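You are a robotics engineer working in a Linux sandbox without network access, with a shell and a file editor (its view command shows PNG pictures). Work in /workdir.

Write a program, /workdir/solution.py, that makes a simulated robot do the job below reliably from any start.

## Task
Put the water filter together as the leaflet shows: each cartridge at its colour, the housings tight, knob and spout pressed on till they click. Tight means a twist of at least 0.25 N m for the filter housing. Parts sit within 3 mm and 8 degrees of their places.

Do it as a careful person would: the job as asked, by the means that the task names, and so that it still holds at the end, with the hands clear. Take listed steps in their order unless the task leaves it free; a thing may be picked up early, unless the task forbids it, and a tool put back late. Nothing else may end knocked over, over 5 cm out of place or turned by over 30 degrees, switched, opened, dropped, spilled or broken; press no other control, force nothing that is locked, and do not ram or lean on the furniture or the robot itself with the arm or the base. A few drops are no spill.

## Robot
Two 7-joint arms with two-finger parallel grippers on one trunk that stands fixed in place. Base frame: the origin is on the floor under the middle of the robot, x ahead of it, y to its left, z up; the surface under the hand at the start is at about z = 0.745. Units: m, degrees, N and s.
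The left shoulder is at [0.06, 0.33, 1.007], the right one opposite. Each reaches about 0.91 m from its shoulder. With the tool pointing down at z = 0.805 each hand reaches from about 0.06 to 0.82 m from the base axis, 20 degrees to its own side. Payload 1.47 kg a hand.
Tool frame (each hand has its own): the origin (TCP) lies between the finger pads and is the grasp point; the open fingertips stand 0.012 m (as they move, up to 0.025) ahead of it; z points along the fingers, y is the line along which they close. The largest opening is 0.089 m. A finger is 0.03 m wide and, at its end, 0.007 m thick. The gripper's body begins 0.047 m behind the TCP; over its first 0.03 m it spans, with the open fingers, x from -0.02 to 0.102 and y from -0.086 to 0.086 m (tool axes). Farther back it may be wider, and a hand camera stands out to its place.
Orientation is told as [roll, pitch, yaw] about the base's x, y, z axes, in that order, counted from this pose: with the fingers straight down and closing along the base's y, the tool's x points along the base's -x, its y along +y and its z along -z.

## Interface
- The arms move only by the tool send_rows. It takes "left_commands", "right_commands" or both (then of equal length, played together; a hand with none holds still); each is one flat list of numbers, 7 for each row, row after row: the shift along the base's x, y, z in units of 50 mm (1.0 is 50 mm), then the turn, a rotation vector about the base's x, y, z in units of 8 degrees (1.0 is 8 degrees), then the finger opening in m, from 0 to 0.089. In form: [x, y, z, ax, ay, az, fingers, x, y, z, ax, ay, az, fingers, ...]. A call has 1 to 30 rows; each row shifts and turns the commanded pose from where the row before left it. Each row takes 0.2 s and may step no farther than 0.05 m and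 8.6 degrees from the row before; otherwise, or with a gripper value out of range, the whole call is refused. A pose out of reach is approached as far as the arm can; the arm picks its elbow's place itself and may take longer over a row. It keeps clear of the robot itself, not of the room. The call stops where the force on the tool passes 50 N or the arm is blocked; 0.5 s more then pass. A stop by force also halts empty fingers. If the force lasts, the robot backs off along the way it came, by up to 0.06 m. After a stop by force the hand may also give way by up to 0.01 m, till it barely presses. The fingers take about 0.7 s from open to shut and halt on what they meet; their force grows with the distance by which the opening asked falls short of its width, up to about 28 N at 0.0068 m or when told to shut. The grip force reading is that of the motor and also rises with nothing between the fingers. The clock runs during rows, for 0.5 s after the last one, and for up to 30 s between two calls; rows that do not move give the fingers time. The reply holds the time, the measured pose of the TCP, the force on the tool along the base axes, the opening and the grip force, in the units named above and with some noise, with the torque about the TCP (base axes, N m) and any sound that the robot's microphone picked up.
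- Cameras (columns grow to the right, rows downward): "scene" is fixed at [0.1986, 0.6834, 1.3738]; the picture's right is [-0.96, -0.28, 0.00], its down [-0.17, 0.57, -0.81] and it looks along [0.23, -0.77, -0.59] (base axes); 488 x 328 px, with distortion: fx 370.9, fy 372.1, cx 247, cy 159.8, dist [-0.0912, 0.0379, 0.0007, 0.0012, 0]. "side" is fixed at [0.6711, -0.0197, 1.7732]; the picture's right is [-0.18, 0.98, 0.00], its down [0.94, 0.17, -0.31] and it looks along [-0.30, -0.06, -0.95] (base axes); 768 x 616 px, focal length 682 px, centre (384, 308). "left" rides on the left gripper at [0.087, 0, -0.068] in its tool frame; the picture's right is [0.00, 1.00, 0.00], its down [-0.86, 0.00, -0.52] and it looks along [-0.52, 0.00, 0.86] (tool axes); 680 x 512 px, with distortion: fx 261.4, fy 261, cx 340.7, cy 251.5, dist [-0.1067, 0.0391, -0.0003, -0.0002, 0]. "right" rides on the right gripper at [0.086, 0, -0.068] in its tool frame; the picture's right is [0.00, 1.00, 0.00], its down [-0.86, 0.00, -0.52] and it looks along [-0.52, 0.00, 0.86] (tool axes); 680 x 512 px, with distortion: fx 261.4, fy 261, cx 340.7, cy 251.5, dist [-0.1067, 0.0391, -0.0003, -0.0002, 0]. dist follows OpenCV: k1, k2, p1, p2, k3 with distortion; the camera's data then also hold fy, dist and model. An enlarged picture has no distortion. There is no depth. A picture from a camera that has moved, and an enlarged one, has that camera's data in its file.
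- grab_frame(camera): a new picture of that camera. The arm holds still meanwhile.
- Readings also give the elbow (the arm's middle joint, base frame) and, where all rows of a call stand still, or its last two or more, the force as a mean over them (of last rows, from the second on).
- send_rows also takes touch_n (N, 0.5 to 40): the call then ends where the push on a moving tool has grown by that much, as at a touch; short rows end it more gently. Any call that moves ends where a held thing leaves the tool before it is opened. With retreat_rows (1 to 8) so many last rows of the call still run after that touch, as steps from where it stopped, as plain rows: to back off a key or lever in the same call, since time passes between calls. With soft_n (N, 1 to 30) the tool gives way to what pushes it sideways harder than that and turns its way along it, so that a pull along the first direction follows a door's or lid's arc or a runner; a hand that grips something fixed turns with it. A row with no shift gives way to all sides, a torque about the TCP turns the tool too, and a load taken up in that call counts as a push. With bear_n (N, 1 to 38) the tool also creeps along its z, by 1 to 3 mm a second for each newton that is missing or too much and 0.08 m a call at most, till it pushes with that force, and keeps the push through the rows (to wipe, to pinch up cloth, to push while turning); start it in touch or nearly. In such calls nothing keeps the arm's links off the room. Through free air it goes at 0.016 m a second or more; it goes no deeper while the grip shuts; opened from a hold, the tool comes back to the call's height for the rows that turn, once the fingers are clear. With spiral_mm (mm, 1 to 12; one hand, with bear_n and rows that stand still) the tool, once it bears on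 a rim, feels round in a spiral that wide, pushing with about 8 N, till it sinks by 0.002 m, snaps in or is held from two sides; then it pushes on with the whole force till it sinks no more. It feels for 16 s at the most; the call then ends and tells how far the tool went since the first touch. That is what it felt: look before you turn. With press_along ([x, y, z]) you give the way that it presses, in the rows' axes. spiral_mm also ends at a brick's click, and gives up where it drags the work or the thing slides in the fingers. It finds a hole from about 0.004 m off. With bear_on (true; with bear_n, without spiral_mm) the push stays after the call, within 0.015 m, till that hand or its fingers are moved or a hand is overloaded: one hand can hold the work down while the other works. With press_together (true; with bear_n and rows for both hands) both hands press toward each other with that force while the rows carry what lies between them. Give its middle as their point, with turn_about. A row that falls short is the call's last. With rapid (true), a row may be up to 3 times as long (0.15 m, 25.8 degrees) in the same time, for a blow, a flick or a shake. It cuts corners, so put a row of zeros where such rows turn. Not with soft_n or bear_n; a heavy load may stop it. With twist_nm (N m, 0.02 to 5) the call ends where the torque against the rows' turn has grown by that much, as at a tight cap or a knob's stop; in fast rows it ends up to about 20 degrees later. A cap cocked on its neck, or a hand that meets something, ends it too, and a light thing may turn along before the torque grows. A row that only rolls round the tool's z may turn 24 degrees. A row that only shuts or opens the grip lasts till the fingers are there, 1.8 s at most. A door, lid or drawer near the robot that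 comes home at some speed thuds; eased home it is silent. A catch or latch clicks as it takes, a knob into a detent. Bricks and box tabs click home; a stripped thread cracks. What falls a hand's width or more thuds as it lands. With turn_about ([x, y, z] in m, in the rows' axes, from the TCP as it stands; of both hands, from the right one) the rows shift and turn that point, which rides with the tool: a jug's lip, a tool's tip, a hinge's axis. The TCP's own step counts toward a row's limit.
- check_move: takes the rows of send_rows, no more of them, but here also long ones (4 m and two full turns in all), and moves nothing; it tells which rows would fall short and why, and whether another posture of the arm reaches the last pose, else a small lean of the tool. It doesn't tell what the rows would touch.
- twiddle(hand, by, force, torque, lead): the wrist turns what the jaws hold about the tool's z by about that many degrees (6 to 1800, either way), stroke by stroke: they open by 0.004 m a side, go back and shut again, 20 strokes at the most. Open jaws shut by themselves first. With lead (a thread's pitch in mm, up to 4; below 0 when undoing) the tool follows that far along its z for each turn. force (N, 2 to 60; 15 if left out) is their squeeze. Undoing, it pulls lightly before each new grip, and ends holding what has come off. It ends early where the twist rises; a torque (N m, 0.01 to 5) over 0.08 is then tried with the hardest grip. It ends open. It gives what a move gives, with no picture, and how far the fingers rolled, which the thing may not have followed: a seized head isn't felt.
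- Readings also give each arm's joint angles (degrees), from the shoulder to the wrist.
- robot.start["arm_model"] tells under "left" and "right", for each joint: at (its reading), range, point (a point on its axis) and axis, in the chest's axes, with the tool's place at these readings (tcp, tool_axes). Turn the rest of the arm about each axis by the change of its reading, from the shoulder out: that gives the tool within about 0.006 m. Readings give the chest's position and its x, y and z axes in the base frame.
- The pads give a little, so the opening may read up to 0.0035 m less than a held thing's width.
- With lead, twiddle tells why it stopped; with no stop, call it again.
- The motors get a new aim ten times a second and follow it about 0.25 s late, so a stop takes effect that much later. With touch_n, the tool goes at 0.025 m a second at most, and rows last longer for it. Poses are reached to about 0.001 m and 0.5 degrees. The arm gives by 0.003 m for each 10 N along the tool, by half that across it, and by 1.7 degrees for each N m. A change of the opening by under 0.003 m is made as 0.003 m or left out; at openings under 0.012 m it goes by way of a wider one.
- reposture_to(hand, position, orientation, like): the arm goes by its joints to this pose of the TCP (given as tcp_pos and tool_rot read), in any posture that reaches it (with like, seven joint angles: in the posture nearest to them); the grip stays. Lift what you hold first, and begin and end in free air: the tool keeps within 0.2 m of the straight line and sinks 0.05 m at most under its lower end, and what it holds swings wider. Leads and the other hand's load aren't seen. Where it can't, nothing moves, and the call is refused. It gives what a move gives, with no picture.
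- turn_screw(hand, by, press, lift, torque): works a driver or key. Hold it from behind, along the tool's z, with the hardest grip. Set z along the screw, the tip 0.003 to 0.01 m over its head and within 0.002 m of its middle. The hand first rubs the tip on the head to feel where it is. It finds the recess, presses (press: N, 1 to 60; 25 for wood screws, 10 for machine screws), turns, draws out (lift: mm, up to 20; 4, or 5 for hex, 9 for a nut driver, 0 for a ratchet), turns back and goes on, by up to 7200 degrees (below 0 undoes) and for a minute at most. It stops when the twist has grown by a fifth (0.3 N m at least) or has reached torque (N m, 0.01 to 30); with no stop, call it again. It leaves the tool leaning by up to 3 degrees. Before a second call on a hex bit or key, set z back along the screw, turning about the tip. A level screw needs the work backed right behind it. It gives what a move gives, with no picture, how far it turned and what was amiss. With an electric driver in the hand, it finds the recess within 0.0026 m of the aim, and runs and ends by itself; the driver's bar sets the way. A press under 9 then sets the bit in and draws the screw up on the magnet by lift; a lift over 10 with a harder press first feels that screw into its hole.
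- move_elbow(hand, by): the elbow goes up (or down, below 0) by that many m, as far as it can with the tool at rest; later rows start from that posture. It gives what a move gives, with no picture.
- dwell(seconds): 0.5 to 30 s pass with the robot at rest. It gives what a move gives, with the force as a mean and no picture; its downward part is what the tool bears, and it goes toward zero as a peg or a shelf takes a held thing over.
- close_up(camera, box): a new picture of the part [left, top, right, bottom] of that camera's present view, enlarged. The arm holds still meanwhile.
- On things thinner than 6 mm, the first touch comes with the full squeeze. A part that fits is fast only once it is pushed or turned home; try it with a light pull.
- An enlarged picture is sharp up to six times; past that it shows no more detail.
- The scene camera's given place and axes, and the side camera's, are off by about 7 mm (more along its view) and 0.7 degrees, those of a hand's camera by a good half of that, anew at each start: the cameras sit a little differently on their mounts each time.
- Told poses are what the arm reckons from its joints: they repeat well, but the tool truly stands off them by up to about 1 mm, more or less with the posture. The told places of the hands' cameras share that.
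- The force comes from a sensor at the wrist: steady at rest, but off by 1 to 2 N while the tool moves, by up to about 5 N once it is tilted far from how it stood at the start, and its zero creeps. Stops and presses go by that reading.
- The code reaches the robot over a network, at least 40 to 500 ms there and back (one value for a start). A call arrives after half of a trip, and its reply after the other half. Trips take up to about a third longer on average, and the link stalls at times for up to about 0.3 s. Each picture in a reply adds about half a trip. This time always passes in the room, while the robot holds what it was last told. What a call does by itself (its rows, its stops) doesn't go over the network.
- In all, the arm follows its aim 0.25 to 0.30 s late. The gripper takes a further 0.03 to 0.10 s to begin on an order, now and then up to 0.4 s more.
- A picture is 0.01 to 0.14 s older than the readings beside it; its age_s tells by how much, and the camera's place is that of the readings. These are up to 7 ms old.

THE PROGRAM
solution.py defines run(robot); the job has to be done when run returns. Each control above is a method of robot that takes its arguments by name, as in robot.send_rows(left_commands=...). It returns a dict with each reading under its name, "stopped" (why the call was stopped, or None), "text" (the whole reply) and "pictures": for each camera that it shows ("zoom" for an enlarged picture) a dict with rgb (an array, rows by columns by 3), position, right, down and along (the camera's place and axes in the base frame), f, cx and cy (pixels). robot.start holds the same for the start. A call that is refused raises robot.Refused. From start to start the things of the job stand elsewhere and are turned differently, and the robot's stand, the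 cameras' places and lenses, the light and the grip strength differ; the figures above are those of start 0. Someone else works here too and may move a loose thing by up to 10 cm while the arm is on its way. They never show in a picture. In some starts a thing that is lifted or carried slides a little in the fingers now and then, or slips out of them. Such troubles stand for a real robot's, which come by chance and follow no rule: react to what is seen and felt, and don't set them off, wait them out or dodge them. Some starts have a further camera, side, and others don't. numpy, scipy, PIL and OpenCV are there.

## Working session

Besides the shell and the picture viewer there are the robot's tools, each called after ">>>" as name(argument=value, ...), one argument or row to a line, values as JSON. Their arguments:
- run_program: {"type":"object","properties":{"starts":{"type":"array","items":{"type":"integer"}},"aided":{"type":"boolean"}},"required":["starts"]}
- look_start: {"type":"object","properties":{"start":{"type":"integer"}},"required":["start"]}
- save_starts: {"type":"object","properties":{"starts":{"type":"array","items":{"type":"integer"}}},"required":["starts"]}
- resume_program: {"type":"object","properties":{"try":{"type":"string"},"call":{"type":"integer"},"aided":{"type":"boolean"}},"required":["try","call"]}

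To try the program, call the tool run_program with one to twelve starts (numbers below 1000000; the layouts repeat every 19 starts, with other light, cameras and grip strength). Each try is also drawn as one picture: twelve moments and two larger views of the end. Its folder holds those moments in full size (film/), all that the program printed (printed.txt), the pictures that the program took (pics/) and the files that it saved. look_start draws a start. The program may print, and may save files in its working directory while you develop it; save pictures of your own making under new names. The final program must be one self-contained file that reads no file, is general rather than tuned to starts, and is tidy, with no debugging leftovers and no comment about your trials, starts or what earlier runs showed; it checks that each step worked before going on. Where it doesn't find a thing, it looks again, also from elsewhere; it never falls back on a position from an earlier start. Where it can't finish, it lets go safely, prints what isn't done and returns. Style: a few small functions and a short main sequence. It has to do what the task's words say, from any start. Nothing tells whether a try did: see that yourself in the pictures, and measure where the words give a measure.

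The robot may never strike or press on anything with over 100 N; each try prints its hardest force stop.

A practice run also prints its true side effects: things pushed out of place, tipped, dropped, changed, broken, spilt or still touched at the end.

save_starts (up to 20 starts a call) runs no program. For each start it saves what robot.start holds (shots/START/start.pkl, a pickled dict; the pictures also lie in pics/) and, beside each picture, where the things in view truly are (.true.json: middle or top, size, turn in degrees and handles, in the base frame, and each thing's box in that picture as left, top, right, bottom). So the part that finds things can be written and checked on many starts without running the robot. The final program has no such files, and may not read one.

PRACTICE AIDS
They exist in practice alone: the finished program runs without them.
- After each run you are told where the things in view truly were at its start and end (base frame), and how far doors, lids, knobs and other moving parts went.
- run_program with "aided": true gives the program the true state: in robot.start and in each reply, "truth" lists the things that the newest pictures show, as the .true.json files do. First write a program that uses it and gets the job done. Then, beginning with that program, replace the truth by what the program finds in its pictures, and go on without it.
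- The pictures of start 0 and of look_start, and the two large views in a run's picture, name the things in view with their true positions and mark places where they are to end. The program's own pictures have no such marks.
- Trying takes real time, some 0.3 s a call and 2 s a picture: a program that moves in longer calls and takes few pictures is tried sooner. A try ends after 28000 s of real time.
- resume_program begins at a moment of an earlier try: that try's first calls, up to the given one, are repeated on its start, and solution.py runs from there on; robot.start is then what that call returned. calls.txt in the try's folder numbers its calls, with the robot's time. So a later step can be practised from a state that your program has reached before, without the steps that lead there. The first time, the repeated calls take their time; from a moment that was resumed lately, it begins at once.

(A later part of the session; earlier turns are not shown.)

```bash
cd /workdir; ls src dev; wc -l src/*.py; cat mk.sh; cat src/b_arm.py
```

```text
dev:
dims.py
dims2.py
dims3.py
ds.py
ed.py
final_039.py
final_049.py
final_057.py
fstat.py
hl.py
hooks.py
lg.py
lib.py
m1.py
m2.py
man.json
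meas.py
mkres.py
montage.py
mount0L.pkl
n.sh
pv.py
show.py
src_028
src_039
src_049
src_057
t_52.py
t_63.py
t_65.py
t_65b.py
t_65c.py
t_65d.py
t_65e.py
t_cal.py
t_cls.py
t_col.py
t_dark.py
t_det.py
t_dk.py
t_dk2.py
t_dk3.py
t_drift.py
t_drop.py
t_drops.py
t_edge.py
t_elb.py
t_elb2.py
t_elb3.py
t_elb4.py
t_elb4f.py
t_ex0.py
t_ex1.py
t_ex2.py
t_ex3.py
t_ex4.py
t_ex5.py
t_ex6.py
t_ex7.py
t_ex8.py
t_fa.py
t_fall.py
t_first.py
t_force.py
t_fr.py
t_fr2.py
t_fr3.py
t_gap.py
t_gaps.py
t_gr.py
t_gr2.py
t_ik.py
t_low.py
t_main.py
t_meet.py
t_meet2.py
t_peek.py
t_plan.py
t_ring.py
t_seat.py
t_sp.py
t_sp2.py
t_sp3.py
t_spy.py
t_spy2.py
t_spy3.py
t_spy4.py
t_spy5.py
t_stock.py
t_survey.py
t_sw.py
t_top.py
t_yaw.py
x0.py
x1.py
x2.py
x3.py
x4.py

src:
a_base.py
b_arm.py
c_view.py
d_shape.py
e_parts.py
f_bench.py
g_plan.py
h_work.py
i_main.py
   93 src/a_base.py
  181 src/b_arm.py
   82 src/c_view.py
  184 src/d_shape.py
  121 src/e_parts.py
  228 src/f_bench.py
  109 src/g_plan.py
  293 src/h_work.py
   80 src/i_main.py
 1371 total
cd /workdir; cat src/*.py > dev/lib.py; cat dev/lib.py dev/hooks.py dev/${1:-t_main}.py > solution.py; python -c "import solution"
# ---------------------------------------------------------------- arms

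REACH = 0.636      # from shoulder to wrist, a little short of a straight arm
CAMERA = Pose((0.0865, 0, -0.0683), np.transpose([[0, 1, 0], [-0.856, 0, -0.517], [-0.517, 0, 0.856]]))


def fingertip(opening):
    """How far the fingertips stand ahead of the TCP."""
    return np.sqrt(0.055 ** 2 - (opening / 2 - 0.009) ** 2) - 0.030


class Arm:
    """One arm with its gripper and hand camera."""

    def __init__(self, robot, name):
        self.robot, self.name, self.side = robot, name, 1 if name == "left" else -1
        self.model = {key: np.array(value) for key, value in robot.start["arm_model"][name].items()}
        self.chest = np.array(robot.start["chest position"])
        self.shoulder = self.chest + self.model["point"][0]
        self.state, self.opening, self.clicks, self.visits = robot.start, 0.089, 0, []
        self.mount, self.doubt = CAMERA, 0.008      # the camera's pose on the tool and how far it may be off
        self.held, self.hold = None, None           # the thing in the fingers and its pose on the tool
        self.style, self.origin = None, None        # the grip used on it and the pose it was taken from
        self.swivels = np.radians([0] if name == "left" else [35, 50, 65])      # the right elbow turns away from the wall

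    def read(self, key):
        return np.array(self.state[f"{self.name}_{key}"])

    @property
    def pose(self):
        return Pose(self.read("tcp_pos"), tool_axes(*self.read("tool_rot")[::-1]))

    @property
    def joints(self):
        return np.radians(self.read("joint angles"))

    def call(self, control, **arguments):
        try:
            self.state = getattr(self.robot, control)(**arguments)
        except self.robot.Refused as refusal:
            raise Trouble(str(refusal)) from None
        self.clicks += any(word in str(self.state.get("heard")) for word in ("snap", "click"))
        return self.state["stopped"]

    def chain(self, joints):
        """The joints' points and axes and the tool's pose at these joint angles (radians)."""
        link, points, axes = Pose(self.chest), [], []
        for bend, point, axis in zip(joints - np.radians(self.model["at"]), self.model["point"], self.model["axis"]):
            points.append(link(point))
            axes.append(link.R @ axis)
            R = turn(axis * bend)
            link = link @ Pose(point - R @ point, R)
        return np.array(points), np.array(axes), link @ Pose(self.model["tcp"], self.model["tool_axes"].T)

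    def stretch(self, pose):
        """The distance from shoulder to wrist that a tool pose needs."""
        x, y, z = pose.inverse()(self.shoulder)
        return np.hypot(np.hypot(x, y) - 0.076, z + 0.247)

    def bearings(self, pose):
        """The heading from shoulder to wrist at a tool pose, and how far the camera is turned from it."""
        bearing = heading(pose.back(0.2).p - self.shoulder)
        return bearing, (heading(-pose.R[:, 0]) - bearing) % 360 - 180

    def allows(self, joints):
        low, high = np.radians(self.model["range"].T + [[6], [-6]])
        return np.all((low < joints) & (joints < high))

    def leeway(self, joints, poses, wall):
        """How far the forearm stays from the wall while rows lead through poses close together; -1 if a joint runs out.

        Rows move the joints as little as they can, and so the elbow drifts.
        """
        least = np.inf
        for pose in np.repeat(poses, 2):
            points, axes, tool = self.chain(joints)
            least = min(least, points[3, 1] - 0.1 * axes[3, 1] - 0.045 - wall if self.allows(joints) else -1)
            joints = joints + np.linalg.pinv(np.c_[np.cross(axes, tool.p - points), axes].T) @ tool.way_to(pose)
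        return least

    def solve(self, pose, swivel, joints):
        """Joint angles for a tool pose with the elbow turned to the left by `swivel`, starting from `joints`; or None."""
        for _ in range(60):
            points, axes, tool = self.chain(joints)
            line = unit(points[4] - points[0])
            left = unit(np.cross(UP, line))
            across = left * np.cos(swivel) - np.cross(line, left) * np.sin(swivel)
            error = np.r_[tool.way_to(pose), across @ (points[0] - points[3])] * np.repeat((1, 0.3), (3, 4))
            if np.abs(error).max() < 2e-4:
                joints = (joints + np.pi) % (2 * np.pi) - np.pi
                return joints if self.allows(joints) else None
            elbow = np.cross(axes, points[3] - points) * (np.arange(7) < 3)[:, None]
            wrist = np.cross(axes, points[4] - points) * (np.arange(7) < 4)[:, None]
            share = (points[3] - points[0]) @ line / np.linalg.norm(points[4] - points[0])
            J = np.c_[np.cross(axes, tool.p - points), 0.3 * axes, 0.3 * (elbow - share * wrist) @ across].T
            step = J.T @ np.linalg.solve(J @ J.T + 2e-5 * np.eye(7), error)
            joints = joints + step * min(1, 0.5 / np.abs(step).max())
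        return None

    def posture(self, way, wall):
        """The best joint angles at the start of a way that rows then follow, and their leeway; None if out of reach."""
        bearing, roll = self.bearings(way[0])
        guess = (-bearing, 0, 0, 105, 0, 65, roll) if self.side > 0 else (bearing - 120, -30, 120, 105, 30, 65, -roll)
        best = None, -np.inf
        for swivel in self.swivels if self.stretch(way[0]) < REACH + 0.004 else ():
            if best[1] < 0.015 and (joints := self.solve(way[0], swivel, np.radians(guess))) is not None:
                best = max(best, (joints, self.leeway(joints, way, wall)), key=itemgetter(1))
        return best

    def swing(self, pose, last=None, stages=1):
        """Goes through free air to a pose, by the joints; more stages keep the tool nearer the straight line."""
        start, first, last = self.pose, self.joints, self.posture([pose], -1)[0] if last is None else last
        if last is None:
            raise Trouble(f"the {self.name} arm does not reach {pose.p.round(2)}")
        for share in np.arange(1, stages + 1) / stages:
            like, axis = first + share * (last - first), unit(start.axis + share * (pose.axis - start.axis))
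            R = self.chain(like)[2].R if share < 1 else pose.R
            angles = Rotation.from_matrix(turn(np.cross(R[:, 2], axis)) @ R * [-1, 1, -1]).as_euler("xyz", degrees=True)
            try:
                self.call("reposture_to", hand=self.name, position=(start.p + share * (pose.p - start.p)).tolist(),
                          orientation=angles.tolist(), like=np.degrees(like).tolist())
            except Trouble:
                if stages > 1:
                    raise
                return self.swing(pose, 4)
            if self.state["stopped"]:
                raise Trouble(self.state["stopped"])

    def send(self, rows, **options):
        """Sends rows of shift (m) and turn (rad); returns why they were stopped, or None."""
        flat = [np.r_[np.array(row[:3]) / 0.05, np.degrees(row[3:]) / 8, self.opening] for row in rows]
        return self.call("send_rows", **{f"{self.name}_commands": np.ravel(flat).tolist()}, **options)

    def move(self, *poses, step=0.03, **options):
        """Goes from pose to pose in straight lines; returns why it was stopped, or None."""
        rows = []
        for start, end in zip((self.pose, *poses), poses):
            way = start.way_to(end)
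            count = int(max(np.linalg.norm(way[:3]) / step, np.linalg.norm(way[3:]) / 0.12)) + 1
            rows += [way / count] * count
        for first in range(0, len(rows), 29):
            if self.send(rows[first:first + 29] + [np.zeros(6)], **options):
                break
        return self.state["stopped"]

    def go(self, *poses, **options):
        """A move that should meet nothing."""
        if self.move(*poses, **options):
            raise Trouble(self.state["stopped"])

    def expect(self, pose):
        if np.linalg.norm(pose.p - self.pose.p) > 0.004:
            raise Trouble(f"the {self.name} arm does not get to {pose.p.round(2)}")

    def settle(self, pose):
        """Goes to a pose nearby and corrects what is left of the error."""
        for _ in range(4):
            self.go(pose)
            self.expect(pose)
            if np.linalg.norm(pose.p - self.pose.p) < 3e-4 and np.abs(pose.R - self.pose.R).max() < 0.003:
                return

    def grip(self, opening):
        self.opening = float(np.clip(opening, 0, 0.089))
        self.send([np.zeros(6)])
        return float(self.read("opening"))

    def picture(self, zoom):
        if zoom == 1:
            return self.robot.grab_frame(camera=self.name)["pictures"][self.name]
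        half = np.array(self.robot.start["pictures"][self.name]["rgb"].shape[1::-1]) / 2
        box = np.r_[half - half / zoom, half + half / zoom].astype(int).tolist()
        return self.robot.close_up(camera=self.name, box=box)["pictures"]["zoom"]

    def look(self, zoom=2):
        """A view from the hand camera, with its middle enlarged; in poor light, the mean of several pictures."""
        first = self.picture(zoom)
        more = [self.picture(zoom)["rgb"] for _ in range(int(40 / max(3, np.median(first["rgb"]))) - 1)]
        return View(self, dict(first, rgb=np.mean([first["rgb"], *more], 0)))
```

```bash
cd /workdir; cat src/a_*.py; cat src/g_plan.py
```

```text
"""Assembles the water filter: rings, cartridges, stoppers, housings, knob and spout.

The hand cameras find the parts by their colours and then fit the parts' outlines to the edges in the pictures.
Each part is picked up, lined up over its seat by sight, lowered by feel and checked before the next one.
The main sequence is at the end of the file.
"""
from contextlib import suppress
from functools import cache, cached_property
from itertools import permutations, product
from operator import itemgetter

import cv2
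import numpy as np
from scipy.spatial import cKDTree
from scipy.spatial.transform import Rotation

TABLE = 0.745
UP = np.array([0.0, 0.0, 1.0])


class Trouble(Exception):
    """A step did not work out."""


class Blocked(Trouble):
    """No hand has room to get at a thing."""


# ---------------------------------------------------------------- poses

def unit(v):
    return v / np.maximum(np.linalg.norm(v, axis=-1, keepdims=True), 1e-12)


def turn(vector):
    """The rotation matrix of a rotation vector."""
    return cv2.Rodrigues(np.asarray(vector, float))[0]


def euler(yaw=0.0, pitch=0.0, roll=0.0):
    return Rotation.from_euler("xyz", [roll, pitch, yaw], degrees=True).as_matrix()


def tool_axes(yaw=0.0, pitch=0.0, roll=0.0):
    return euler(yaw, pitch, roll) * [-1, 1, -1]


def heading(v):
    return np.degrees(np.arctan2(v[1], v[0]))


def angle(a, b):
    return np.degrees(np.arccos(np.clip(a @ b, -1, 1)))


class Pose:
    """A place p and axes R; `pose @ other` chains poses and `pose(points)` maps points."""

    def __init__(self, p=(0, 0, 0), R=np.eye(3)):
        self.p, self.R = np.array(p, float), np.array(R, float)

    def __matmul__(self, other):
        return Pose(self(other.p), self.R @ other.R)

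    def __call__(self, points):
        return np.asarray(points) @ self.R.T + self.p

    def __add__(self, shift):
        return Pose(self.p + shift, self.R)

    def inverse(self):
        return Pose(-self.p @ self.R, self.R.T)

    def nudged(self, step):
        """Shifted by step[:3] and turned by step[3:], in its own axes."""
        return self @ Pose(step[:3], turn(step[3:]))

    def back(self, distance):
        return self + -distance * self.axis

    def way_to(self, other):
        """The shift and the turn that lead to another pose, in the base's axes."""
        return np.r_[other.p - self.p, Rotation.from_matrix(other.R @ self.R.T).as_rotvec()]

    def steps_to(self, other, count):
        way = self.way_to(other)
        return [Pose(self.p + share * way[:3], turn(share * way[3:]) @ self.R) for share in np.linspace(0, 1, count)]

    @property
    def axis(self):
        return self.R[:, 2]


# ---------------------------------------------------------------- choosing grasps

class Grip:
    """A way to hold a shape: a point on it, at or `depth` behind the fingertips, and their gap when shut and when open.

    A part can go straight to its seat only in a `fitting` grip; any other is a stopgap.
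    """

    def __init__(self, point, width, opening, lean=0, spin=0, roll=0, aside=0.0, depth=0.0, stopgap=False):
        way = np.sign(np.cos(np.radians(lean)))
        slant = 0 if depth else way * np.sin(np.radians(lean))
        tips = Pose((-0.02 * slant, aside, fingertip(width) - depth), tool_axes(spin, lean, roll).T)
        self.width, self.opening, self.fitting = width, opening, abs(lean) < 45 and not stopgap
        self.hold = tips @ Pose(-0.007 * way * abs(slant) * UP - point)      # the shape's pose on the tool


LEANS, SIDEWAYS = (0, -12, 12, -24, 24), (90, -90, 75, -75, 105, -105)
GRIPS = {RING: [Grip((0, 0, 0.0003), 0.011, 0.020, aside=0.0216), Grip((0, 0, 0.0003), 0.053, 0.068, stopgap=True)] +
               [Grip((0, -0.0245 * side, 0.002), 0.004, 0.014, roll=90 * side, depth=0.0045, stopgap=True) for side in (1, -1)],
         STOPPER: [Grip((0, 0, 0.0145), 0.014, 0.034, lean) for lean in LEANS] +
                  [Grip((0, 0, 0.006), 0.012, 0.030, lean) for lean in (180, 168, -168)] +
                  [Grip((0, 0, 0.008), 0.038, 0.054, lean, depth=0.005) for lean in (155, -155, 130, -130, 105, -105)],
         HOUSING: [Grip((0, 0, 0.117), 0.049, 0.068, lean) for lean in LEANS] +
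                  [Grip((0, 0, 0.062), 0.048, 0.064, lean, depth=0.008) for lean in SIDEWAYS],
         KNOB: [Grip((0, 0, z), 0.026, 0.044, lean) for z in (0.005, 0.011) for lean in LEANS] +
               [Grip((0, 0, 0.007), 0.026, 0.044, 180 + lean) for lean in LEANS] +
               [Grip((0, 0, -0.008), 0.026, 0.044, lean, depth=0.006) for lean in (90, -90)],
         SPOUT: [Grip((0.03, 0, 0.103), 0.072, 0.089, lean, spin) for lean in LEANS for spin in (90, 270)] +
                [Grip((0, 0, z), width, 0.040, lean, spin, depth=0.005) for z, width in ((0.055, 0.012), (0.0125, 0.021))
                 for lean in (90, -90) for spin in (90, 270)],
         **{shape: [Grip((0, 0, 0.065), 0.034, 0.054, lean) for lean in LEANS] +
                   [Grip((0, 0, z), 0.034, 0.050, lean, depth=0.007) for z in (0.037, 0.012) for lean in SIDEWAYS]
            for shape in CARTRIDGES.values()}}
PUSHES = {KNOB: [Grip((0, 0, 0.02), 0, 0)],
          SPOUT: [Grip((0.03, 0, 0.16), 0, 0, 0, spin) for spin in range(0, 360, 45)]}


def standoff(thing, hold):
    """How far the tool has to draw back to be clear of a thing and have it in view."""
    return 0.06 - hold(thing.shape.cloud)[:, 2].min()


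def stance(bench, arm, thing, hold, opening, obstacles, lift=0.03):
    """The cost of having a thing in this hold where it is, and the best twist about the thing's axis for that."""
    options, back, parked = [], standoff(thing, hold), bench.parking(bench.partner(arm))
    for spin in range(0, 360, 10) if thing.shape.round else (0,):
        pose = thing.pose @ Pose(R=euler(spin)) @ hold.inverse()
        tilt, stretch = angle(pose.axis, -UP), max(map(arm.stretch, (pose, pose.back(back), pose + lift * UP)))
        if tilt < (62 if pose.p[2] < 1 else 100) and stretch < REACH and np.hypot(*(pose.p - parked.p)[:2]) > 0.21:
            strain = tilt / 15 + max(0, stretch - 0.58) / 0.03 + abs(arm.bearings(pose)[1]) / 120
            options.append((strain + pose.R[2, 1] * hold.p[1] / 0.003, spin, pose))      # a tilted ring by its high side
    best, hand = (np.inf, None), gripper_cloud(opening)
    for cost, spin, pose in sorted(options, key=itemgetter(0)):
        if cost < best[0]:
            way, floor = bench.way_up(arm, pose, thing), pose(hand)[:, 2].min()
            points = np.vstack([place(hand) for place in (*way[:7:2], pose.back(back / 2), pose.back(back))] +
                               [(place @ hold)(thing.shape.cloud[::9]) for place in way[1:]
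                                if np.linalg.norm((place.p - pose.p)[:2]) > 0.003])
            near = obstacles[(obstacles[:, 2] > floor - 0.001) & (np.linalg.norm(obstacles - pose.p, axis=1) < 0.35)]
            gap = min(0.025, points[:, 1].min() - bench.wall, cKDTree(near).query(points, distance_upper_bound=0.03)[0].min())
            cost += (0.025 - gap) / 0.004
            if cost < best[0] and gap > 0.001 and floor > TABLE:
                high = arm.posture(way[-1])
                if high is not None and arm.leeway(high, way[::-1], bench.wall) > 0:
                    best = cost, Pose(R=euler(spin))
    return best


def choose(bench, things, grips, arms, seat=None, more=()):
    """The best thing, arm, grip and tool pose in the thing's frame; if it can be, one that also serves at the seat.

    An arm that has been to a thing before without success is less welcome.
    """
    options = []
    for thing in things:
        obstacles = np.vstack([bench.obstacles(thing), *more])
        for arm, grip in product(arms, grips):
            cost, twist = stance(bench, arm, thing, grip.hold, grip.opening, obstacles)
            cost += 0.2 * grips.index(grip) + 3 * sum(np.linalg.norm(thing.middle - visit) < 0.02 for visit in arm.visits)
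            if twist and cost < min([option[0] for option in options] + [np.inf]):
                if seat:
                    cost += min(20, seat.stance(bench, arm, grip, grip.hold, thing)[0]) if grip.fitting else 20
                options.append((cost, thing, arm, grip, twist @ grip.hold.inverse()))
    if not options:
        raise Blocked("no hand can get at it")
    return min(options, key=itemgetter(0))[1:]


class Seat:
    """Where a shape is let go: at `offset` from `base`, after going down over it by `depth`; it then sinks by `drop`."""

    def __init__(self, shape, base, offset, depth, drop=0.0, yaw=0):
        self.shape, self.base, self.offset = shape, base, Pose(offset, euler(yaw))
        self.hover, self.drop = depth + 0.02, drop
        self.part = Thing(shape, self.pose)

    @property
    def pose(self):
        return self.base.pose @ self.offset

    def holds(self, thing):
        """Whether this thing rests in the seat."""
        return thing.shape is self.shape and thing.is_at(self.pose + -self.drop * UP)

    def stance(self, bench, arm, grip, hold, *apart):
        obstacles = bench.obstacles(self.base, *apart)
        return stance(bench, arm, Thing(self.shape, self.pose), hold, grip.opening, obstacles, self.hover)
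```

```bash
cd /workdir; cat src/f_bench.py
```

```text
# ---------------------------------------------------------------- the bench

KIT = {RING: 3, STOPPER: 3, HOUSING: 3, KNOB: 1, SPOUT: 1, **{shape: 1 for shape in list(CARTRIDGES.values())[::-1]}}
ON_TABLE = (0.003, 0.003, 0, 0, 0, 0.05)                  # how a thing on the table may differ from a first guess
FREE = (0.004, 0.004, 0.004, 0.1, 0.1, 0.1, 0.001)        # the same for one that may have fallen


def likely(views, candidates):
    """Fits the candidates of a scan to the edges in the views; gives them as (support, thing), best first."""
    ranked = [(score, thing.fit(views, Pose(thing.middle), ON_TABLE, 0.005), thing)
              for score, thing in candidates if score > 0.15]
    return [(support, thing) for _, support, thing in sorted(ranked, key=lambda r: -r[0] * r[1] ** 2)]


def leaflet_clouds(views, low):
    """Points on each leaflet that leans at the back of the table."""
    board = grid((0, 1), (-0.21, 0.21), step=0.015) @ [np.subtract(BOARD[1], BOARD[0]), (0, 1, 0)]
    for score, leaflet in scan(views, LEAFLET, low, (0.93, 0.75), 0.004, 2, apart=0.35):
        if score > 0.55:
            leaflet.fit(views, leaflet.pose, (0.005, 0.01, 0, 0, 0, 0.03), reach=0.015)
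            yield leaflet.pose(board)


def gaps(thing, other):
    """How far the points that fill a thing are from another."""
    return cKDTree(other.pose(other.shape.cloud)).query(thing.pose(thing.shape.cloud))[0]


def overlaps(thing, others):
    """Whether one of the others takes up the same room."""
    return any(np.mean(gaps(thing, other) < 0.003) > 0.08 for other in others)


def repeats(thing, others):
    """Whether one of the others is the same thing."""
    return any(other.shape is thing.shape and np.linalg.norm(other.middle - thing.middle) < 0.02 for other in others)


def tops(cloud, reach, points):
    """The greatest height of a cloud within reach of each of these points, as seen from above."""
    cells, wanted = (tuple(np.clip(place[:, :2] / 0.005 + 250, 0, 499).astype(int).T) for place in (cloud, points))
    chart, size = np.full((500, 500), TABLE), 2 * round(reach / 0.005) + 1
    np.maximum.at(chart, cells, cloud[:, 2])
    return cv2.dilate(np.float32(chart), cv2.getStructuringElement(cv2.MORPH_ELLIPSE, (size, size)))[wanted]


@cache
def gripper_cloud(opening):
    """Points that fill the gripper, its camera and the wrist, in the tool frame."""
    tip, half = fingertip(opening), opening / 2
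    finger = np.vstack([grid((-0.015, 0.015), (half, half + 0.007), (tip - 0.009, tip), step=0.006),
                        grid((-0.015, 0.015), (half, half + 0.013), (tip - 0.039, tip - 0.009), step=0.008),
                        stroke((0, half + 0.020, tip - 0.040), (0, half + 0.046, -0.062), step=0.006),
                        grid((-0.007, 0.007), (half + 0.030, half + 0.046), (-0.080, -0.060), step=0.008)])
    body = grid((-0.037, 0.037), (-0.051, 0.051), (-0.156, -0.046), step=0.015)
    body[:, 0] *= np.interp(body[:, 2], (-0.156, -0.046), (1, 0.68))
    return np.vstack([finger, finger * [1, -1, 1], body,
                      grid((-0.056, -0.03), (-0.018, 0.018), (-0.12, -0.08), step=0.014),
                      grid((0.073, 0.108), (-0.013, 0.013), (-0.097, -0.064), step=0.013),
                      stroke((0.09, 0, -0.097), (0.04, 0, -0.15), step=0.01),
                      *(circle(0.05, z)[::4] for z in np.arange(-0.29, -0.15, 0.02))])


class Bench:
    """The table with all that is on it, and the two arms that work there."""

    def __init__(self, robot):
        self.arms = Arm(robot, "left"), Arm(robot, "right")
        self.manifold, self.loose, self.fitted = None, [], []
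        self.corner, self.wall, self.clutter = None, -0.35, np.zeros((0, 3))

    def survey(self, attempt):
        """Pictures of the whole table, from three places with each hand; other places at each attempt."""
        views, shift = [], 0.01 * attempt * euler(150 * attempt)[0]
        for arm in self.arms:
            arm.grip(0.012)
        for x, y, apart, z, yaw, pitch in ((0.60, 0, 0.20, 1.09, 180, 15), (0.54, 0.24, 0.28, 1.09, 180, 15),
                                           (0.40, 0, 0.17, 1.11, 20, 0)):
            for arm in sorted(self.arms, key=lambda arm: arm.side * (arm.pose.p[1] - y)):
                arm.swing(Pose((x, y + arm.side * apart, z), tool_axes(arm.side * yaw, pitch)) + shift)
                arm.go(arm.pose)
            views += [arm.look(1) for arm in self.arms]
        return views

    def find_edges(self, views):
        """Finds the table's front edge and the wall beside its right edge."""
        xs, ys = np.arange(0.2, 1.0, 0.004), np.arange(-0.7, 0.7, 0.004)
        cloth = plane(views, "table", xs, ys, TABLE) > 0.4
        self.corner = np.array([xs[np.argmax(cloth.mean(1) > 0.2)], ys[np.argmax(cloth.mean(0) > 0.2)]])
        self.wall = self.corner[1] - 0.03

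    def missing(self, shape):
        return KIT[shape] - sum(thing.shape is shape for thing in self.others())

    def in_reach(self, thing):
        return any(np.hypot(*(thing.middle - arm.shoulder)[:2]) < 0.81 for arm in self.arms)

    def take_stock(self, views, wanted=None):
        """Finds the parts that are not fitted yet and what else is there; looks closely at the wanted kind and the spout."""
        self.find_edges(views)
        doubtful, visited, self.loose = [thing for thing in self.loose if thing.shape in (wanted, SPOUT)], [], []
        for shape in filter(self.missing, KIT):
            found = scan(views, shape, self.corner, (0.88, 0.55), 0.003, KIT[shape] + 3)
            for support, thing in likely(views, [pair for pair in found if self.in_reach(pair[1])]):
                if shape in (wanted, SPOUT):
                    doubtful.append(thing)
                elif self.missing(shape) and support > 0.35 and not overlaps(thing, self.loose + self.fitted):
                    self.loose.append(thing)
        for thing in doubtful:
            if self.missing(thing.shape) and len(visited) < 8 and not repeats(thing, self.others() + visited):
                visited.append(Thing(thing.shape, thing.pose))
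                if self.examine(thing) and not repeats(thing, self.others()):
                    self.loose.append(thing)
        self.map_clutter(views)

    def map_clutter(self, views):
        """Notes whatever else is in the way: what all views show to stand on the table, and the leaflets."""
        xs, ys = np.arange(self.corner[0] + 0.012, 1.0, 0.004), np.arange(self.corner[1] + 0.012, 0.7, 0.004)
        known = cKDTree(np.vstack([thing.pose(thing.shape.cloud) for thing in self.others()]))
        clouds, filled = [], np.ones((len(xs), len(ys)), bool)
        for z in TABLE + np.arange(0.008, 0.2, 0.008):
            colours = "black red orange tan brown blue" + " white grey" * int(z < TABLE + 0.01)
            filled = (plane(views, colours, xs, ys, z) > 0.8) & (cv2.dilate(np.uint8(filled), None) > 0)
            points = np.dstack(np.meshgrid(xs, ys, z, indexing="ij"))
            filled[filled] = known.query(points[filled], distance_upper_bound=0.012)[0] > 1
            clouds.append(points[filled])
        self.clutter = np.vstack([*clouds, self.manifold.pose(grid(*DECK, (-0.028, 0), step=0.005)),
                                  *leaflet_clouds(views, (self.manifold.pose.p[0] + 0.07, ys[0]))])

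    def others(self, *apart):
        return [thing for thing in (self.manifold, *self.loose, *self.fitted) if thing not in apart]

    def obstacles(self, *apart):
        """Points that fill everything on the table but these things."""
        return np.vstack([self.clutter] + [thing.pose(thing.shape.cloud) for thing in self.others(*apart)])

    def skyline(self, points):
        """How high things stand near each of these points; a part that is loose on the table may have been moved."""
        movable = [thing.pose(thing.shape.cloud) for thing in self.loose if thing.shape.round]
        return np.max([tops(self.obstacles(), 0.02, points)] + [tops(cloud, 0.11, points) for cloud in movable], 0)

    def way_up(self, arm, pose, load=None):
        """The poses that lead from this one to where the arm can swing freely with its load."""
        load, way = load or arm.held, [pose]
        while way[-1].p[2] < max(1.05, 0.97 + (load.shape.length if load else 0)):
            pose = way[-1] + 0.025 * UP
            while arm.stretch(pose) > REACH:
                pose += 0.004 * unit((arm.shoulder - pose.p) * [1, 1, 0])
            way.append(pose)
        return way + [way[-1] + (0, max(0, self.wall + 0.17 - way[-1].p[1]), 0)]

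    def rise(self, arm):
        way = self.way_up(arm, arm.pose)
        if np.linalg.norm(way[-1].p - way[0].p) > 0.01:
            arm.go(*way[1:])

    def travel(self, arm, pose):
        """Goes to a pose by way of the free air above the table, feeling for anything in the way down."""
        self.rise(arm)
        way = self.way_up(arm, pose)
        arm.swing(way[-1])
        arm.go(*way[-2::-1], touch_n=10)
        arm.expect(pose)

    def forget_clicks(self):
        for arm in self.arms:
            arm.clicks = 0

    def partner(self, arm):
        return self.arms[arm is self.arms[0]]

    def parking(self, arm):
        return Pose((0.28, 0.42 if arm.side > 0 else self.wall + 0.18, 1.12), tool_axes(arm.side * 70))

    def make_room(self, worker):
        """Parks the other arm out of the way."""
        arm = self.partner(worker)
        if np.linalg.norm(arm.pose.p - self.parking(arm).p) > 0.02:
            self.travel(arm, self.parking(arm))

    def look_round(self, point, zoom):
        """Two enlarged views of a point from well above it, from either side."""
        arm, views = self.arms[int(point[1] < 0)], []
        self.make_room(arm)
        for yaw in (55, -55):
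            R = tool_axes(heading(point - arm.shoulder) + yaw)
            pose = self.way_up(arm, Pose(point + 0.13 * R[:, 0], R))[-1]
            camera = pose @ arm.mount
            self.travel(arm, Pose(pose.p, turn(np.cross(camera.axis, unit(point - camera.p))) @ R))
            arm.go(arm.pose)
            views.append(arm.look(zoom))
        return views

    def examine(self, thing):
        """Finds from close views how a part truly lies, upright or not; tells whether it is there."""
        shape, middle, top = thing.shape, thing.middle, thing.pose(thing.shape.cloud)[:, 2].max()
        views = self.look_round(np.r_[middle[:2], top], 4 if shape.length < 0.05 else 2.5)
        found = [seen for _, seen in scan(views, shape, middle - 0.03, middle + 0.03, 0.002)]
        starts = [seen.pose for seen in found] + [tumble + (*seen.middle[:2], shape.foot(seen.pose) - shape.foot(tumble))
                                                  for seen in found[:3] for tumble in shape.tumbles]
        thing.support = thing.search(views, Pose(found[0].middle), FREE, self.others(thing), starts, swing=180)
        gap = min(shape.foot(thing.pose) - shape.levels, key=abs)
        if -0.008 < gap < 0.003:
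            thing.pose += -gap * UP
        return thing.support > 0.52

    def calibrate(self, arm):
        """Finds how the camera truly sits on the hand, from views of the manifold all round."""
        self.make_room(arm)
        views, matches = [], []
        for yaw, aside, height in ((45, 0, 0.19), (135, 0.11, 0.25), (225, 0, 0.19), (315, 0.11, 0.21)):
            middle = self.manifold.pose((0, arm.side * aside - 0.01, 0))
            R = tool_axes(heading(middle - arm.shoulder) + arm.side * yaw)
            arm.swing(self.way_up(arm, Pose(middle + 0.03 * R[:, 0] + height * UP, R))[-1])
            arm.go(arm.pose + (middle[2] + height - arm.pose.p[2]) * UP)
            views.append(arm.look())
            _, seen = scan(views[-1:], MANIFOLD, self.manifold.pose.p - 0.02, self.manifold.pose.p + 0.02, 0.002)[0]
            seen.fit(views[-1:], seen.pose, (0.005, 0.005, 0.005, 0.005, 0.005, 0.03), 0.005, self.loose)
            matches += seen.match(views[-1], 0.001, self.loose)
            self.rise(arm)
        spread = (0.005, 0.005, 0, 0, 0, 0.03, 0.005, 0.005, 0.005, 0.008, 0.008, 0.008)
        for tolerance in (0.01, 0.003, 0.001):
            self.manifold.adjust(matches, self.manifold.pose, spread, tolerance)
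        if self.manifold.fit(views, self.manifold.pose, spread, 0.001, self.loose) < 0.4:
            raise Trouble(f"the {arm.name} camera does not show the manifold clearly")
        arm.doubt = 0.003
```

```bash
cd /workdir; cat src/h_work.py; cat src/i_main.py
```

```text
# ---------------------------------------------------------------- handling

IN_HAND = (0.002, 0.001, 0.002, 0.01, 0.04, 0.02)      # how a held thing may differ from a first guess
LEVEL = (0.002, 0.002, 0, 0, 0, 0.002)                 # the same for a thing whose height is known


def approach(bench, arm, thing, grasp, opening):
    """Brings the hand to where it has a thing in view and can go straight in to the grasp."""
    arm.visits.append(thing.middle)
    bench.make_room(arm)
    arm.grip(opening)
    bench.travel(arm, (thing.pose @ grasp).back(standoff(thing, grasp.inverse())))


def find_again(bench, arm, thing):
    """Makes sure from close by that a thing lies as expected, and corrects its pose."""
    before, span = thing.pose, thing.shape.length * np.hypot(*thing.pose.axis[:2])
    view = arm.look(2 if span < 0.1 else 1)
    support = thing.search([view], Pose(thing.middle), ON_TABLE, bench.others(thing))
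    if support < 0.6 * thing.support or np.linalg.norm(thing.pose.p - before.p) > 0.015:
        thing.pose = before
        raise Trouble("it is not where it was")


def close_in(arm, thing, grasp):
    """Goes straight in to a grasp, feeling for anything in the way."""
    pose = thing.pose @ grasp
    arm.settle(pose.back(standoff(thing, grasp.inverse()) - 0.02))
    if not arm.move(pose.back(0.005), touch_n=5):
        arm.move(pose, step=0.002, touch_n=5)
    if np.linalg.norm(pose.p - arm.pose.p) > 0.003:
        raise Trouble("the fingers met something on the way in")


def seize(arm, thing, grip, grasp):
    close_in(arm, thing, grasp)
    if abs(arm.grip(0) - grip.width) > 0.004:
        arm.grip(grip.opening)
        raise Trouble("the fingers did not close on it")
    arm.held, arm.hold, arm.style, arm.origin = thing, arm.pose.inverse() @ thing.pose, grip, thing.pose


def let_go(arm):
    """Opens the fingers and draws back; gives the thing that was held."""
    thing, arm.held = arm.held, None
    thing.pose = arm.pose @ arm.hold
    arm.grip(np.clip(arm.style.width * 1.45, 0.014, arm.style.opening))
    arm.go(arm.pose.back(standoff(thing, arm.hold)), step=0.015)
    return thing


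def pick_up(bench, things, seat=None):
    """Picks up the handiest of these things; gives the arm that holds it."""
    thing, arm, grip, grasp = choose(bench, things, GRIPS[things[0].shape], bench.arms, seat)
    approach(bench, arm, thing, grasp, grip.opening)
    find_again(bench, arm, thing)
    seize(arm, thing, grip, grasp)
    bench.loose.remove(thing)
    return arm


def take(bench, seat):
    """Picks up a part for a seat, after moving another part out of its way if need be."""
    things = [thing for thing in bench.loose if thing.shape is seat.shape]
    if not things:
        raise Trouble("it is not in sight")
    things = [thing for thing in things if gaps(thing, seat.part).min() < 0.015] or things      # one in the way goes first
    with suppress(Blocked):
        return pick_up(bench, things, seat)
    others = [thing for thing in bench.loose if thing not in things and gaps(thing, things[0]).min() < 0.08]
    for neighbour in sorted(others, key=lambda thing: gaps(thing, things[0]).min())[:1]:
        if bench.examine(neighbour):
            set_down(bench, pick_up(bench, [neighbour]))
    return pick_up(bench, things, seat)


def meeting(bench, giver, taker):
    """Where to hold a part out so that both hands lean alike."""
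    shape, options = giver.held.shape, []
    pitch = angle(giver.hold.axis, -UP) / 2
    for yaw, spin in product((90, 70, 110), (0,) if shape.round else range(0, 360, 90)):
        axes = euler(taker.side * yaw, pitch) @ euler(spin)
        thing = Thing(shape, Pose((0.42, 0.09 - 0.04 * taker.side, 1.07), axes) @ Pose((0, 0, -shape.length / 2)))
        cost, twist = stance(bench, giver, thing, giver.hold, giver.style.opening, bench.obstacles())
        options.append((cost + abs(yaw - 90) / 20, thing.pose @ (twist or Pose())))
    return min(options, key=itemgetter(0))[1]


def hand_over(bench, giver, seat):
    """Holds out a part that was not upright, for the other hand to take it by its top; gives that arm."""
    taker, thing = bench.partner(giver), giver.held
    thing.pose = meeting(bench, giver, taker)
    offer = thing.pose @ giver.hold.inverse()
    hand = [offer(gripper_cloud(opening)) for opening in (giver.style.width, giver.style.opening)]
    _, _, grip, grasp = choose(bench, [thing], [grip for grip in GRIPS[thing.shape] if grip.fitting], [taker], seat, hand)
    bench.travel(giver, offer)
    taker.grip(grip.opening)
    taker.swing((thing.pose @ grasp).back(0.18))
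    taker.go((thing.pose @ grasp).back(standoff(thing, grip.hold)))
    if thing.search([taker.look()], Pose(offer.p), (0.003,) * 3 + (0.04,) * 3) < 0.3:
        raise Trouble("it does not sit in the fingers as it should")
    seize(taker, thing, grip, grasp)
    let_go(giver)
    return taker


def low_way(bench, arm, goal):
    """The two ends of a level way for the held part that just clears everything; None if there is no low one."""
    start = arm.pose
    level = [pose + -pose.p[2] * UP for pose in start.steps_to(goal, 25)]
    load = np.vstack([gripper_cloud(arm.style.width), arm.hold(arm.held.shape.cloud[::9])])
    swept = np.vstack([pose(load) for pose in level])
    height = max(start.p[2], goal.p[2], np.max(bench.skyline(swept) + 0.015 - swept[:, 2]))
    level = [pose + height * UP for pose in level]
    way = start.steps_to(level[0], 8) + level + level[-1].steps_to(goal, 8)
    clear = swept[:, 1].min() > bench.wall + 0.02 and arm.leeway(arm.joints, way, bench.wall) > 0.04
    return (level[0], level[-1]) if clear and height < 1 and max(map(arm.stretch, way)) < REACH + 0.004 else None


def carry(bench, arm, goal):
    """Takes the held part to a pose, and lifts it no higher than need be."""
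    if way := low_way(bench, arm, goal):
        arm.go(way[0])
        arm.go(way[1], goal, touch_n=10)
    if np.linalg.norm(goal.p - arm.pose.p) > 0.004:
        bench.travel(arm, goal)


def line_up(bench, arm, seat, twist):
    """Hovers over a seat and lines the held part up with it by sight; gives the tool's pose at the seat."""
    part = arm.held
    for _ in range(4):
        view, part.pose, base = arm.look(), arm.pose @ arm.hold, Thing(seat.base.shape, seat.base.pose)
        if part.search([view], arm.pose, IN_HAND) < 0.45:
            raise Trouble("it does not sit in the fingers as it should")
        if base.fit([view], Pose(seat.pose.p), LEVEL, others=bench.others(seat.base) + [part]) < 0.4:
            if base.shape is not MANIFOLD:
                raise Trouble(f"the {base.shape.name} does not show clearly")
            base = seat.base      # it is fixed, and only hidden by the part
        arm.hold = arm.pose.inverse() @ part.pose
        goal = base.pose @ seat.offset @ twist @ arm.hold.inverse()
        arm.settle(goal + seat.hover * UP)
        if np.linalg.norm(arm.pose.p - view.tool.p) < 0.0015:
            break
    return goal


def lower(arm, goal):
    """Pushes the held part down into its seat, feeling round for the way in if it stays on a rim."""
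    for feel in ({}, {}, dict(spiral_mm=4), dict(spiral_mm=6)):
        arm.move(arm.pose + min(0, goal.p[2] - arm.pose.p[2]) * UP, step=0.002, touch_n=4)
        arm.send([np.zeros(6)] * 10, bear_n=15, press_along=[0, 0, -1], **feel)
        if abs(arm.read("opening") - arm.style.width) > 0.004:
            raise Trouble("it has left the fingers")
        if arm.pose.p[2] < goal.p[2] + 0.002:
            return
    if arm.pose.p[2] > goal.p[2] + 0.0055:      # a part that is nearly in would drag its seat up with it
        raise Trouble("it does not go into its seat")


def catch_thread(arm, goal):
    """Sets a housing down on its boss and slides it round there till the start of the thread holds it from two sides."""
    if arm.move(goal + 0.004 * UP, step=0.002, touch_n=4):
        lower(arm, goal)
    spiral = [0.004 * share * euler(860 * share)[0] - 0.0005 * UP for share in np.sqrt(np.linspace(0, 1, 29))]
    for _ in range(3):
        arm.move(arm.pose + (goal.p[2] - 0.008 - arm.pose.p[2]) * UP, step=0.001, touch_n=3)
        start = arm.pose
        held = arm.send([np.r_[slide, 0, 0, 0] for slide in np.diff(spiral, axis=0, prepend=0)], touch_n=4)
        if arm.move(arm.pose + 0.0045 * euler(heading(start.p - arm.pose.p))[:, 0], step=0.001, touch_n=4) and held:
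            return
    raise Trouble("its thread does not catch")


def check_seated(bench, arm, part, pose):
    """Makes sure by sight that a part has come to rest at this pose."""
    part.pose = pose
    support = part.search([arm.look()], pose, ON_TABLE, bench.others(part))
    if support < 0.4 or not part.is_at(pose):
        part.pose = pose
        raise Trouble("it does not sit in its place")


def put(bench, arm, seat):
    """Brings the held part to its seat and lets go of it there."""
    bench.make_room(arm)
    _, twist = seat.stance(bench, arm, arm.style, arm.hold)
    if not twist:
        raise Trouble("this hand does not reach its place")
    carry(bench, arm, seat.pose @ twist @ arm.hold.inverse() + seat.hover * UP)
    goal = line_up(bench, arm, seat, twist)
    if seat.drop:
        arm.move(goal, step=0.002, touch_n=3)
    elif seat.shape is HOUSING:
        catch_thread(arm, goal)
    else:
        lower(arm, goal)
    bench.loose.append(arm.held)
    check_seated(bench, arm, let_go(arm), seat.pose + -seat.drop * UP)


def set_down(bench, arm):
    """Stands the held part on a free spot, or else puts it back, or else lowers it onto a free spot as it hangs.

    A ring that is held by its faces is let go aslant, so that it falls flat.
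    """
    part, obstacles = arm.held, bench.obstacles()
    spots = grid((bench.corner[0] + 0.08, 0.64), (bench.wall + 0.15, 0.33), (TABLE, TABLE), step=0.03)
    room = np.minimum(cKDTree(obstacles[:, :2]).query(spots[:, :2])[0], 0.11) - 0.02 * np.abs(spots[:, 1])
    spots = spots[np.argsort(-room)[:6]]
    goal = Pose(spots[0] + arm.hold(part.shape.cloud)[:, 2].max() * UP, tool_axes())
    aslant = [Pose(spot + 0.016 * UP, euler(yaw, 35)) for yaw in (0, 60, -60) for spot in spots if part.shape is RING]
    for pose in [Pose(spot) for spot in spots if part.shape.round] + aslant + [arm.origin]:
        _, twist = stance(bench, arm, Thing(part.shape, pose), arm.hold, arm.style.opening, obstacles)
        if twist:
            goal = pose @ twist @ arm.hold.inverse()
            break
    bench.make_room(arm)
    bench.travel(arm, bench.way_up(arm, goal)[-1])
    with suppress(Trouble):      # it is let go wherever it touches down
        bench.travel(arm, goal + 0.04 * UP)
        if part.shape is RING:
            arm.move(goal, step=0.002, touch_n=3)
        else:
            lower(arm, goal)
    bench.loose.append(let_go(arm))


def regrip(bench, arm, seat):
    """Gets a part that was not upright into a grip from its top; gives the arm that then holds it."""
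    part = arm.held
    if part.shape is not RING:
        return hand_over(bench, arm, seat)
    set_down(bench, arm)      # a ring is too small for two hands
    if not bench.examine(part):
        raise Trouble("it is not where it was let go")
    return pick_up(bench, [part], seat)


def touch_top(arm, pose):
    """Feels for the top of a part with the shut fingertips; gives how far it stands above this pose of the tool."""
    arm.grip(0)
    arm.settle(pose + 0.012 * UP)
    arm.move(pose + -0.004 * UP, step=0.001, touch_n=3)
    return arm.pose.p[2] - pose.p[2]


def screw(bench, seat):
    """Screws a housing that stands on its boss down till it is tight."""
    housing, home = seat.part, seat.pose + -0.0088 * UP
    _, arm, grip, grasp = choose(bench, [housing], GRIPS[HOUSING][:1], bench.arms)
    approach(bench, arm, housing, grasp, grip.opening)
    check_seated(bench, arm, housing, Pose((*home.p[:2], housing.pose.p[2]), housing.pose.R))
    housing.pose.p = (housing.pose.p + (*home.p[:2], housing.pose.p[2])) / 2
    close_in(arm, housing, grasp)
    for _ in range(3):
        if "torque" in str(arm.call("twiddle", hand=arm.name, by=1440, force=25, torque=0.4, lead=3)):
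            break
    else:
        raise Trouble("it does not get tight")
    housing.pose.p[2] = home.p[2]
    arm.grip(grip.opening)
    arm.go(arm.pose.back(standoff(housing, grip.hold)))
    excess = touch_top(arm, Pose(home((0, 0, 0.141 + fingertip(0))), arm.pose.R))
    arm.go(arm.pose + 0.03 * UP)
    if abs(excess) > 0.002:
        raise Trouble("it is tight, but not all the way down")


def press(bench, seat, part):
    """Pushes a part home with the shut fingertips, toward its foot and harder and harder, till it clicks."""
    _, arm, _, grasp = choose(bench, [part], PUSHES[part.shape], bench.arms)
    approach(bench, arm, part, grasp, 0)
    check_seated(bench, arm, part, seat.pose)
    above, pose, tare = arm.pose, part.pose @ grasp, arm.read("wrist_force")
    line, shift = unit(pose.back(-fingertip(0)).p - part.pose.p), np.zeros(3)
    touch_top(arm, pose)
    while not arm.clicks and arm.pose.p[2] > pose.p[2] - 0.006:
        push = arm.read("wrist_force") - tare
        if np.linalg.norm(push) > 46:
            break
        step = 3e-4 * (push - (push @ line) * line) - 0.0012 * line
        if arm.send([np.r_[step, 0, 0, 0], np.zeros(6)]):
            break
        shift += step
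    if not arm.state["stopped"]:
        arm.send([np.r_[-shift / 4, 0, 0, 0]] * 4)
    arm.go(above)
    if not arm.clicks:
        raise Trouble("it does not click")
    check_seated(bench, arm, part, seat.pose)


# ---------------------------------------------------------------- the job

def read_labels(views, manifold):
    """The colours of the labels beside the three bosses."""
    labels = [manifold.pose(grid((-0.040, -0.034), (y - 0.018, y + 0.018), (0, 0), step=0.003)) for _, y in BOSSES]

    def amount(colour, points):
        return sum(np.sum(view.sample(view.shares[colour], view.project(points)[None]) * view.sees(points)) for view in views)
    return max(permutations(CARTRIDGES), key=lambda colours: sum(map(amount, colours, labels)))


def prepare(bench, attempt):
    """Finds everything; gives the seats in the order of the leaflet."""
    views = bench.survey(attempt)
    bench.find_edges(views)
    bench.manifold = manifold = scan(views, MANIFOLD, bench.corner, (0.75, 0.3), 0.003)[0][1]
    for arm in bench.arms:
        bench.calibrate(arm)
    bench.take_stock(views)
    cartridges = [Seat(CARTRIDGES[colour], manifold, (*boss, 0.012), 0.018)
                  for boss, colour in zip(BOSSES, read_labels(views, manifold))]
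    return [*(Seat(RING, manifold, (*boss, 0.0232), 0.008, drop=0.0232) for boss in BOSSES), *cartridges,
            *(Seat(STOPPER, seat.part, (0, 0, 0.088), 0.007) for seat in cartridges),
            *(Seat(HOUSING, manifold, (*boss, 0.0128), 0.113) for boss in BOSSES),
            Seat(KNOB, manifold, (*KNOB_PIN, 0), 0.012), Seat(SPOUT, manifold, (*SPOUT_PIN, 0), 0.016, yaw=-90)]


def install(bench, attempt, seat):
    """Brings a part to its seat, unless one is there already, and makes it fast."""
    if attempt:
        bench.take_stock(bench.survey(attempt), seat.shape)
    if seat.part not in bench.fitted:
        if not any(map(seat.holds, bench.loose)):
            arm = take(bench, seat)
            bench.forget_clicks()
            put(bench, arm if arm.style.fitting else regrip(bench, arm, seat), seat)
        placed = min(bench.loose, key=lambda thing: not seat.holds(thing))
        if seat.shape in PUSHES and not any(arm.clicks for arm in bench.arms):
            press(bench, seat, placed)
        seat.part.pose = placed.pose
        bench.loose.remove(placed)
        bench.fitted.append(seat.part)
    if seat.shape is HOUSING:
        screw(bench, seat)


def clear_hands(bench):
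    """Lets go of whatever is held, safely, and lifts both hands away."""
    for arm in sorted(bench.arms, key=lambda arm: arm.held is not None):
        if arm.held and arm.grip(0) > arm.style.width / 2:
            set_down(bench, arm)
        arm.held = None
        if arm.pose.axis[2] > -0.85:
            arm.go(arm.pose.back(0.08))
        bench.rise(arm)


def insist(bench, name, step, *arguments):
    """Does a step; after trouble, frees the hands and tries again."""
    for attempt in range(7):
        try:
            if attempt:
                clear_hands(bench)
            return step(bench, attempt, *arguments)
        except Trouble as trouble:
            print(f"Trouble with the {name}: {trouble}")
    raise Trouble(f"the {name} and all that comes after it")


def run(robot):
    bench = Bench(robot)
    try:
        for seat in insist(bench, "first look", prepare):
            bench.forget_clicks()
            insist(bench, seat.shape.name, install, seat)
    except Trouble as trouble:
        print("Not done:", trouble)
    for _ in range(3):
        with suppress(Trouble):
            return clear_hands(bench)
```

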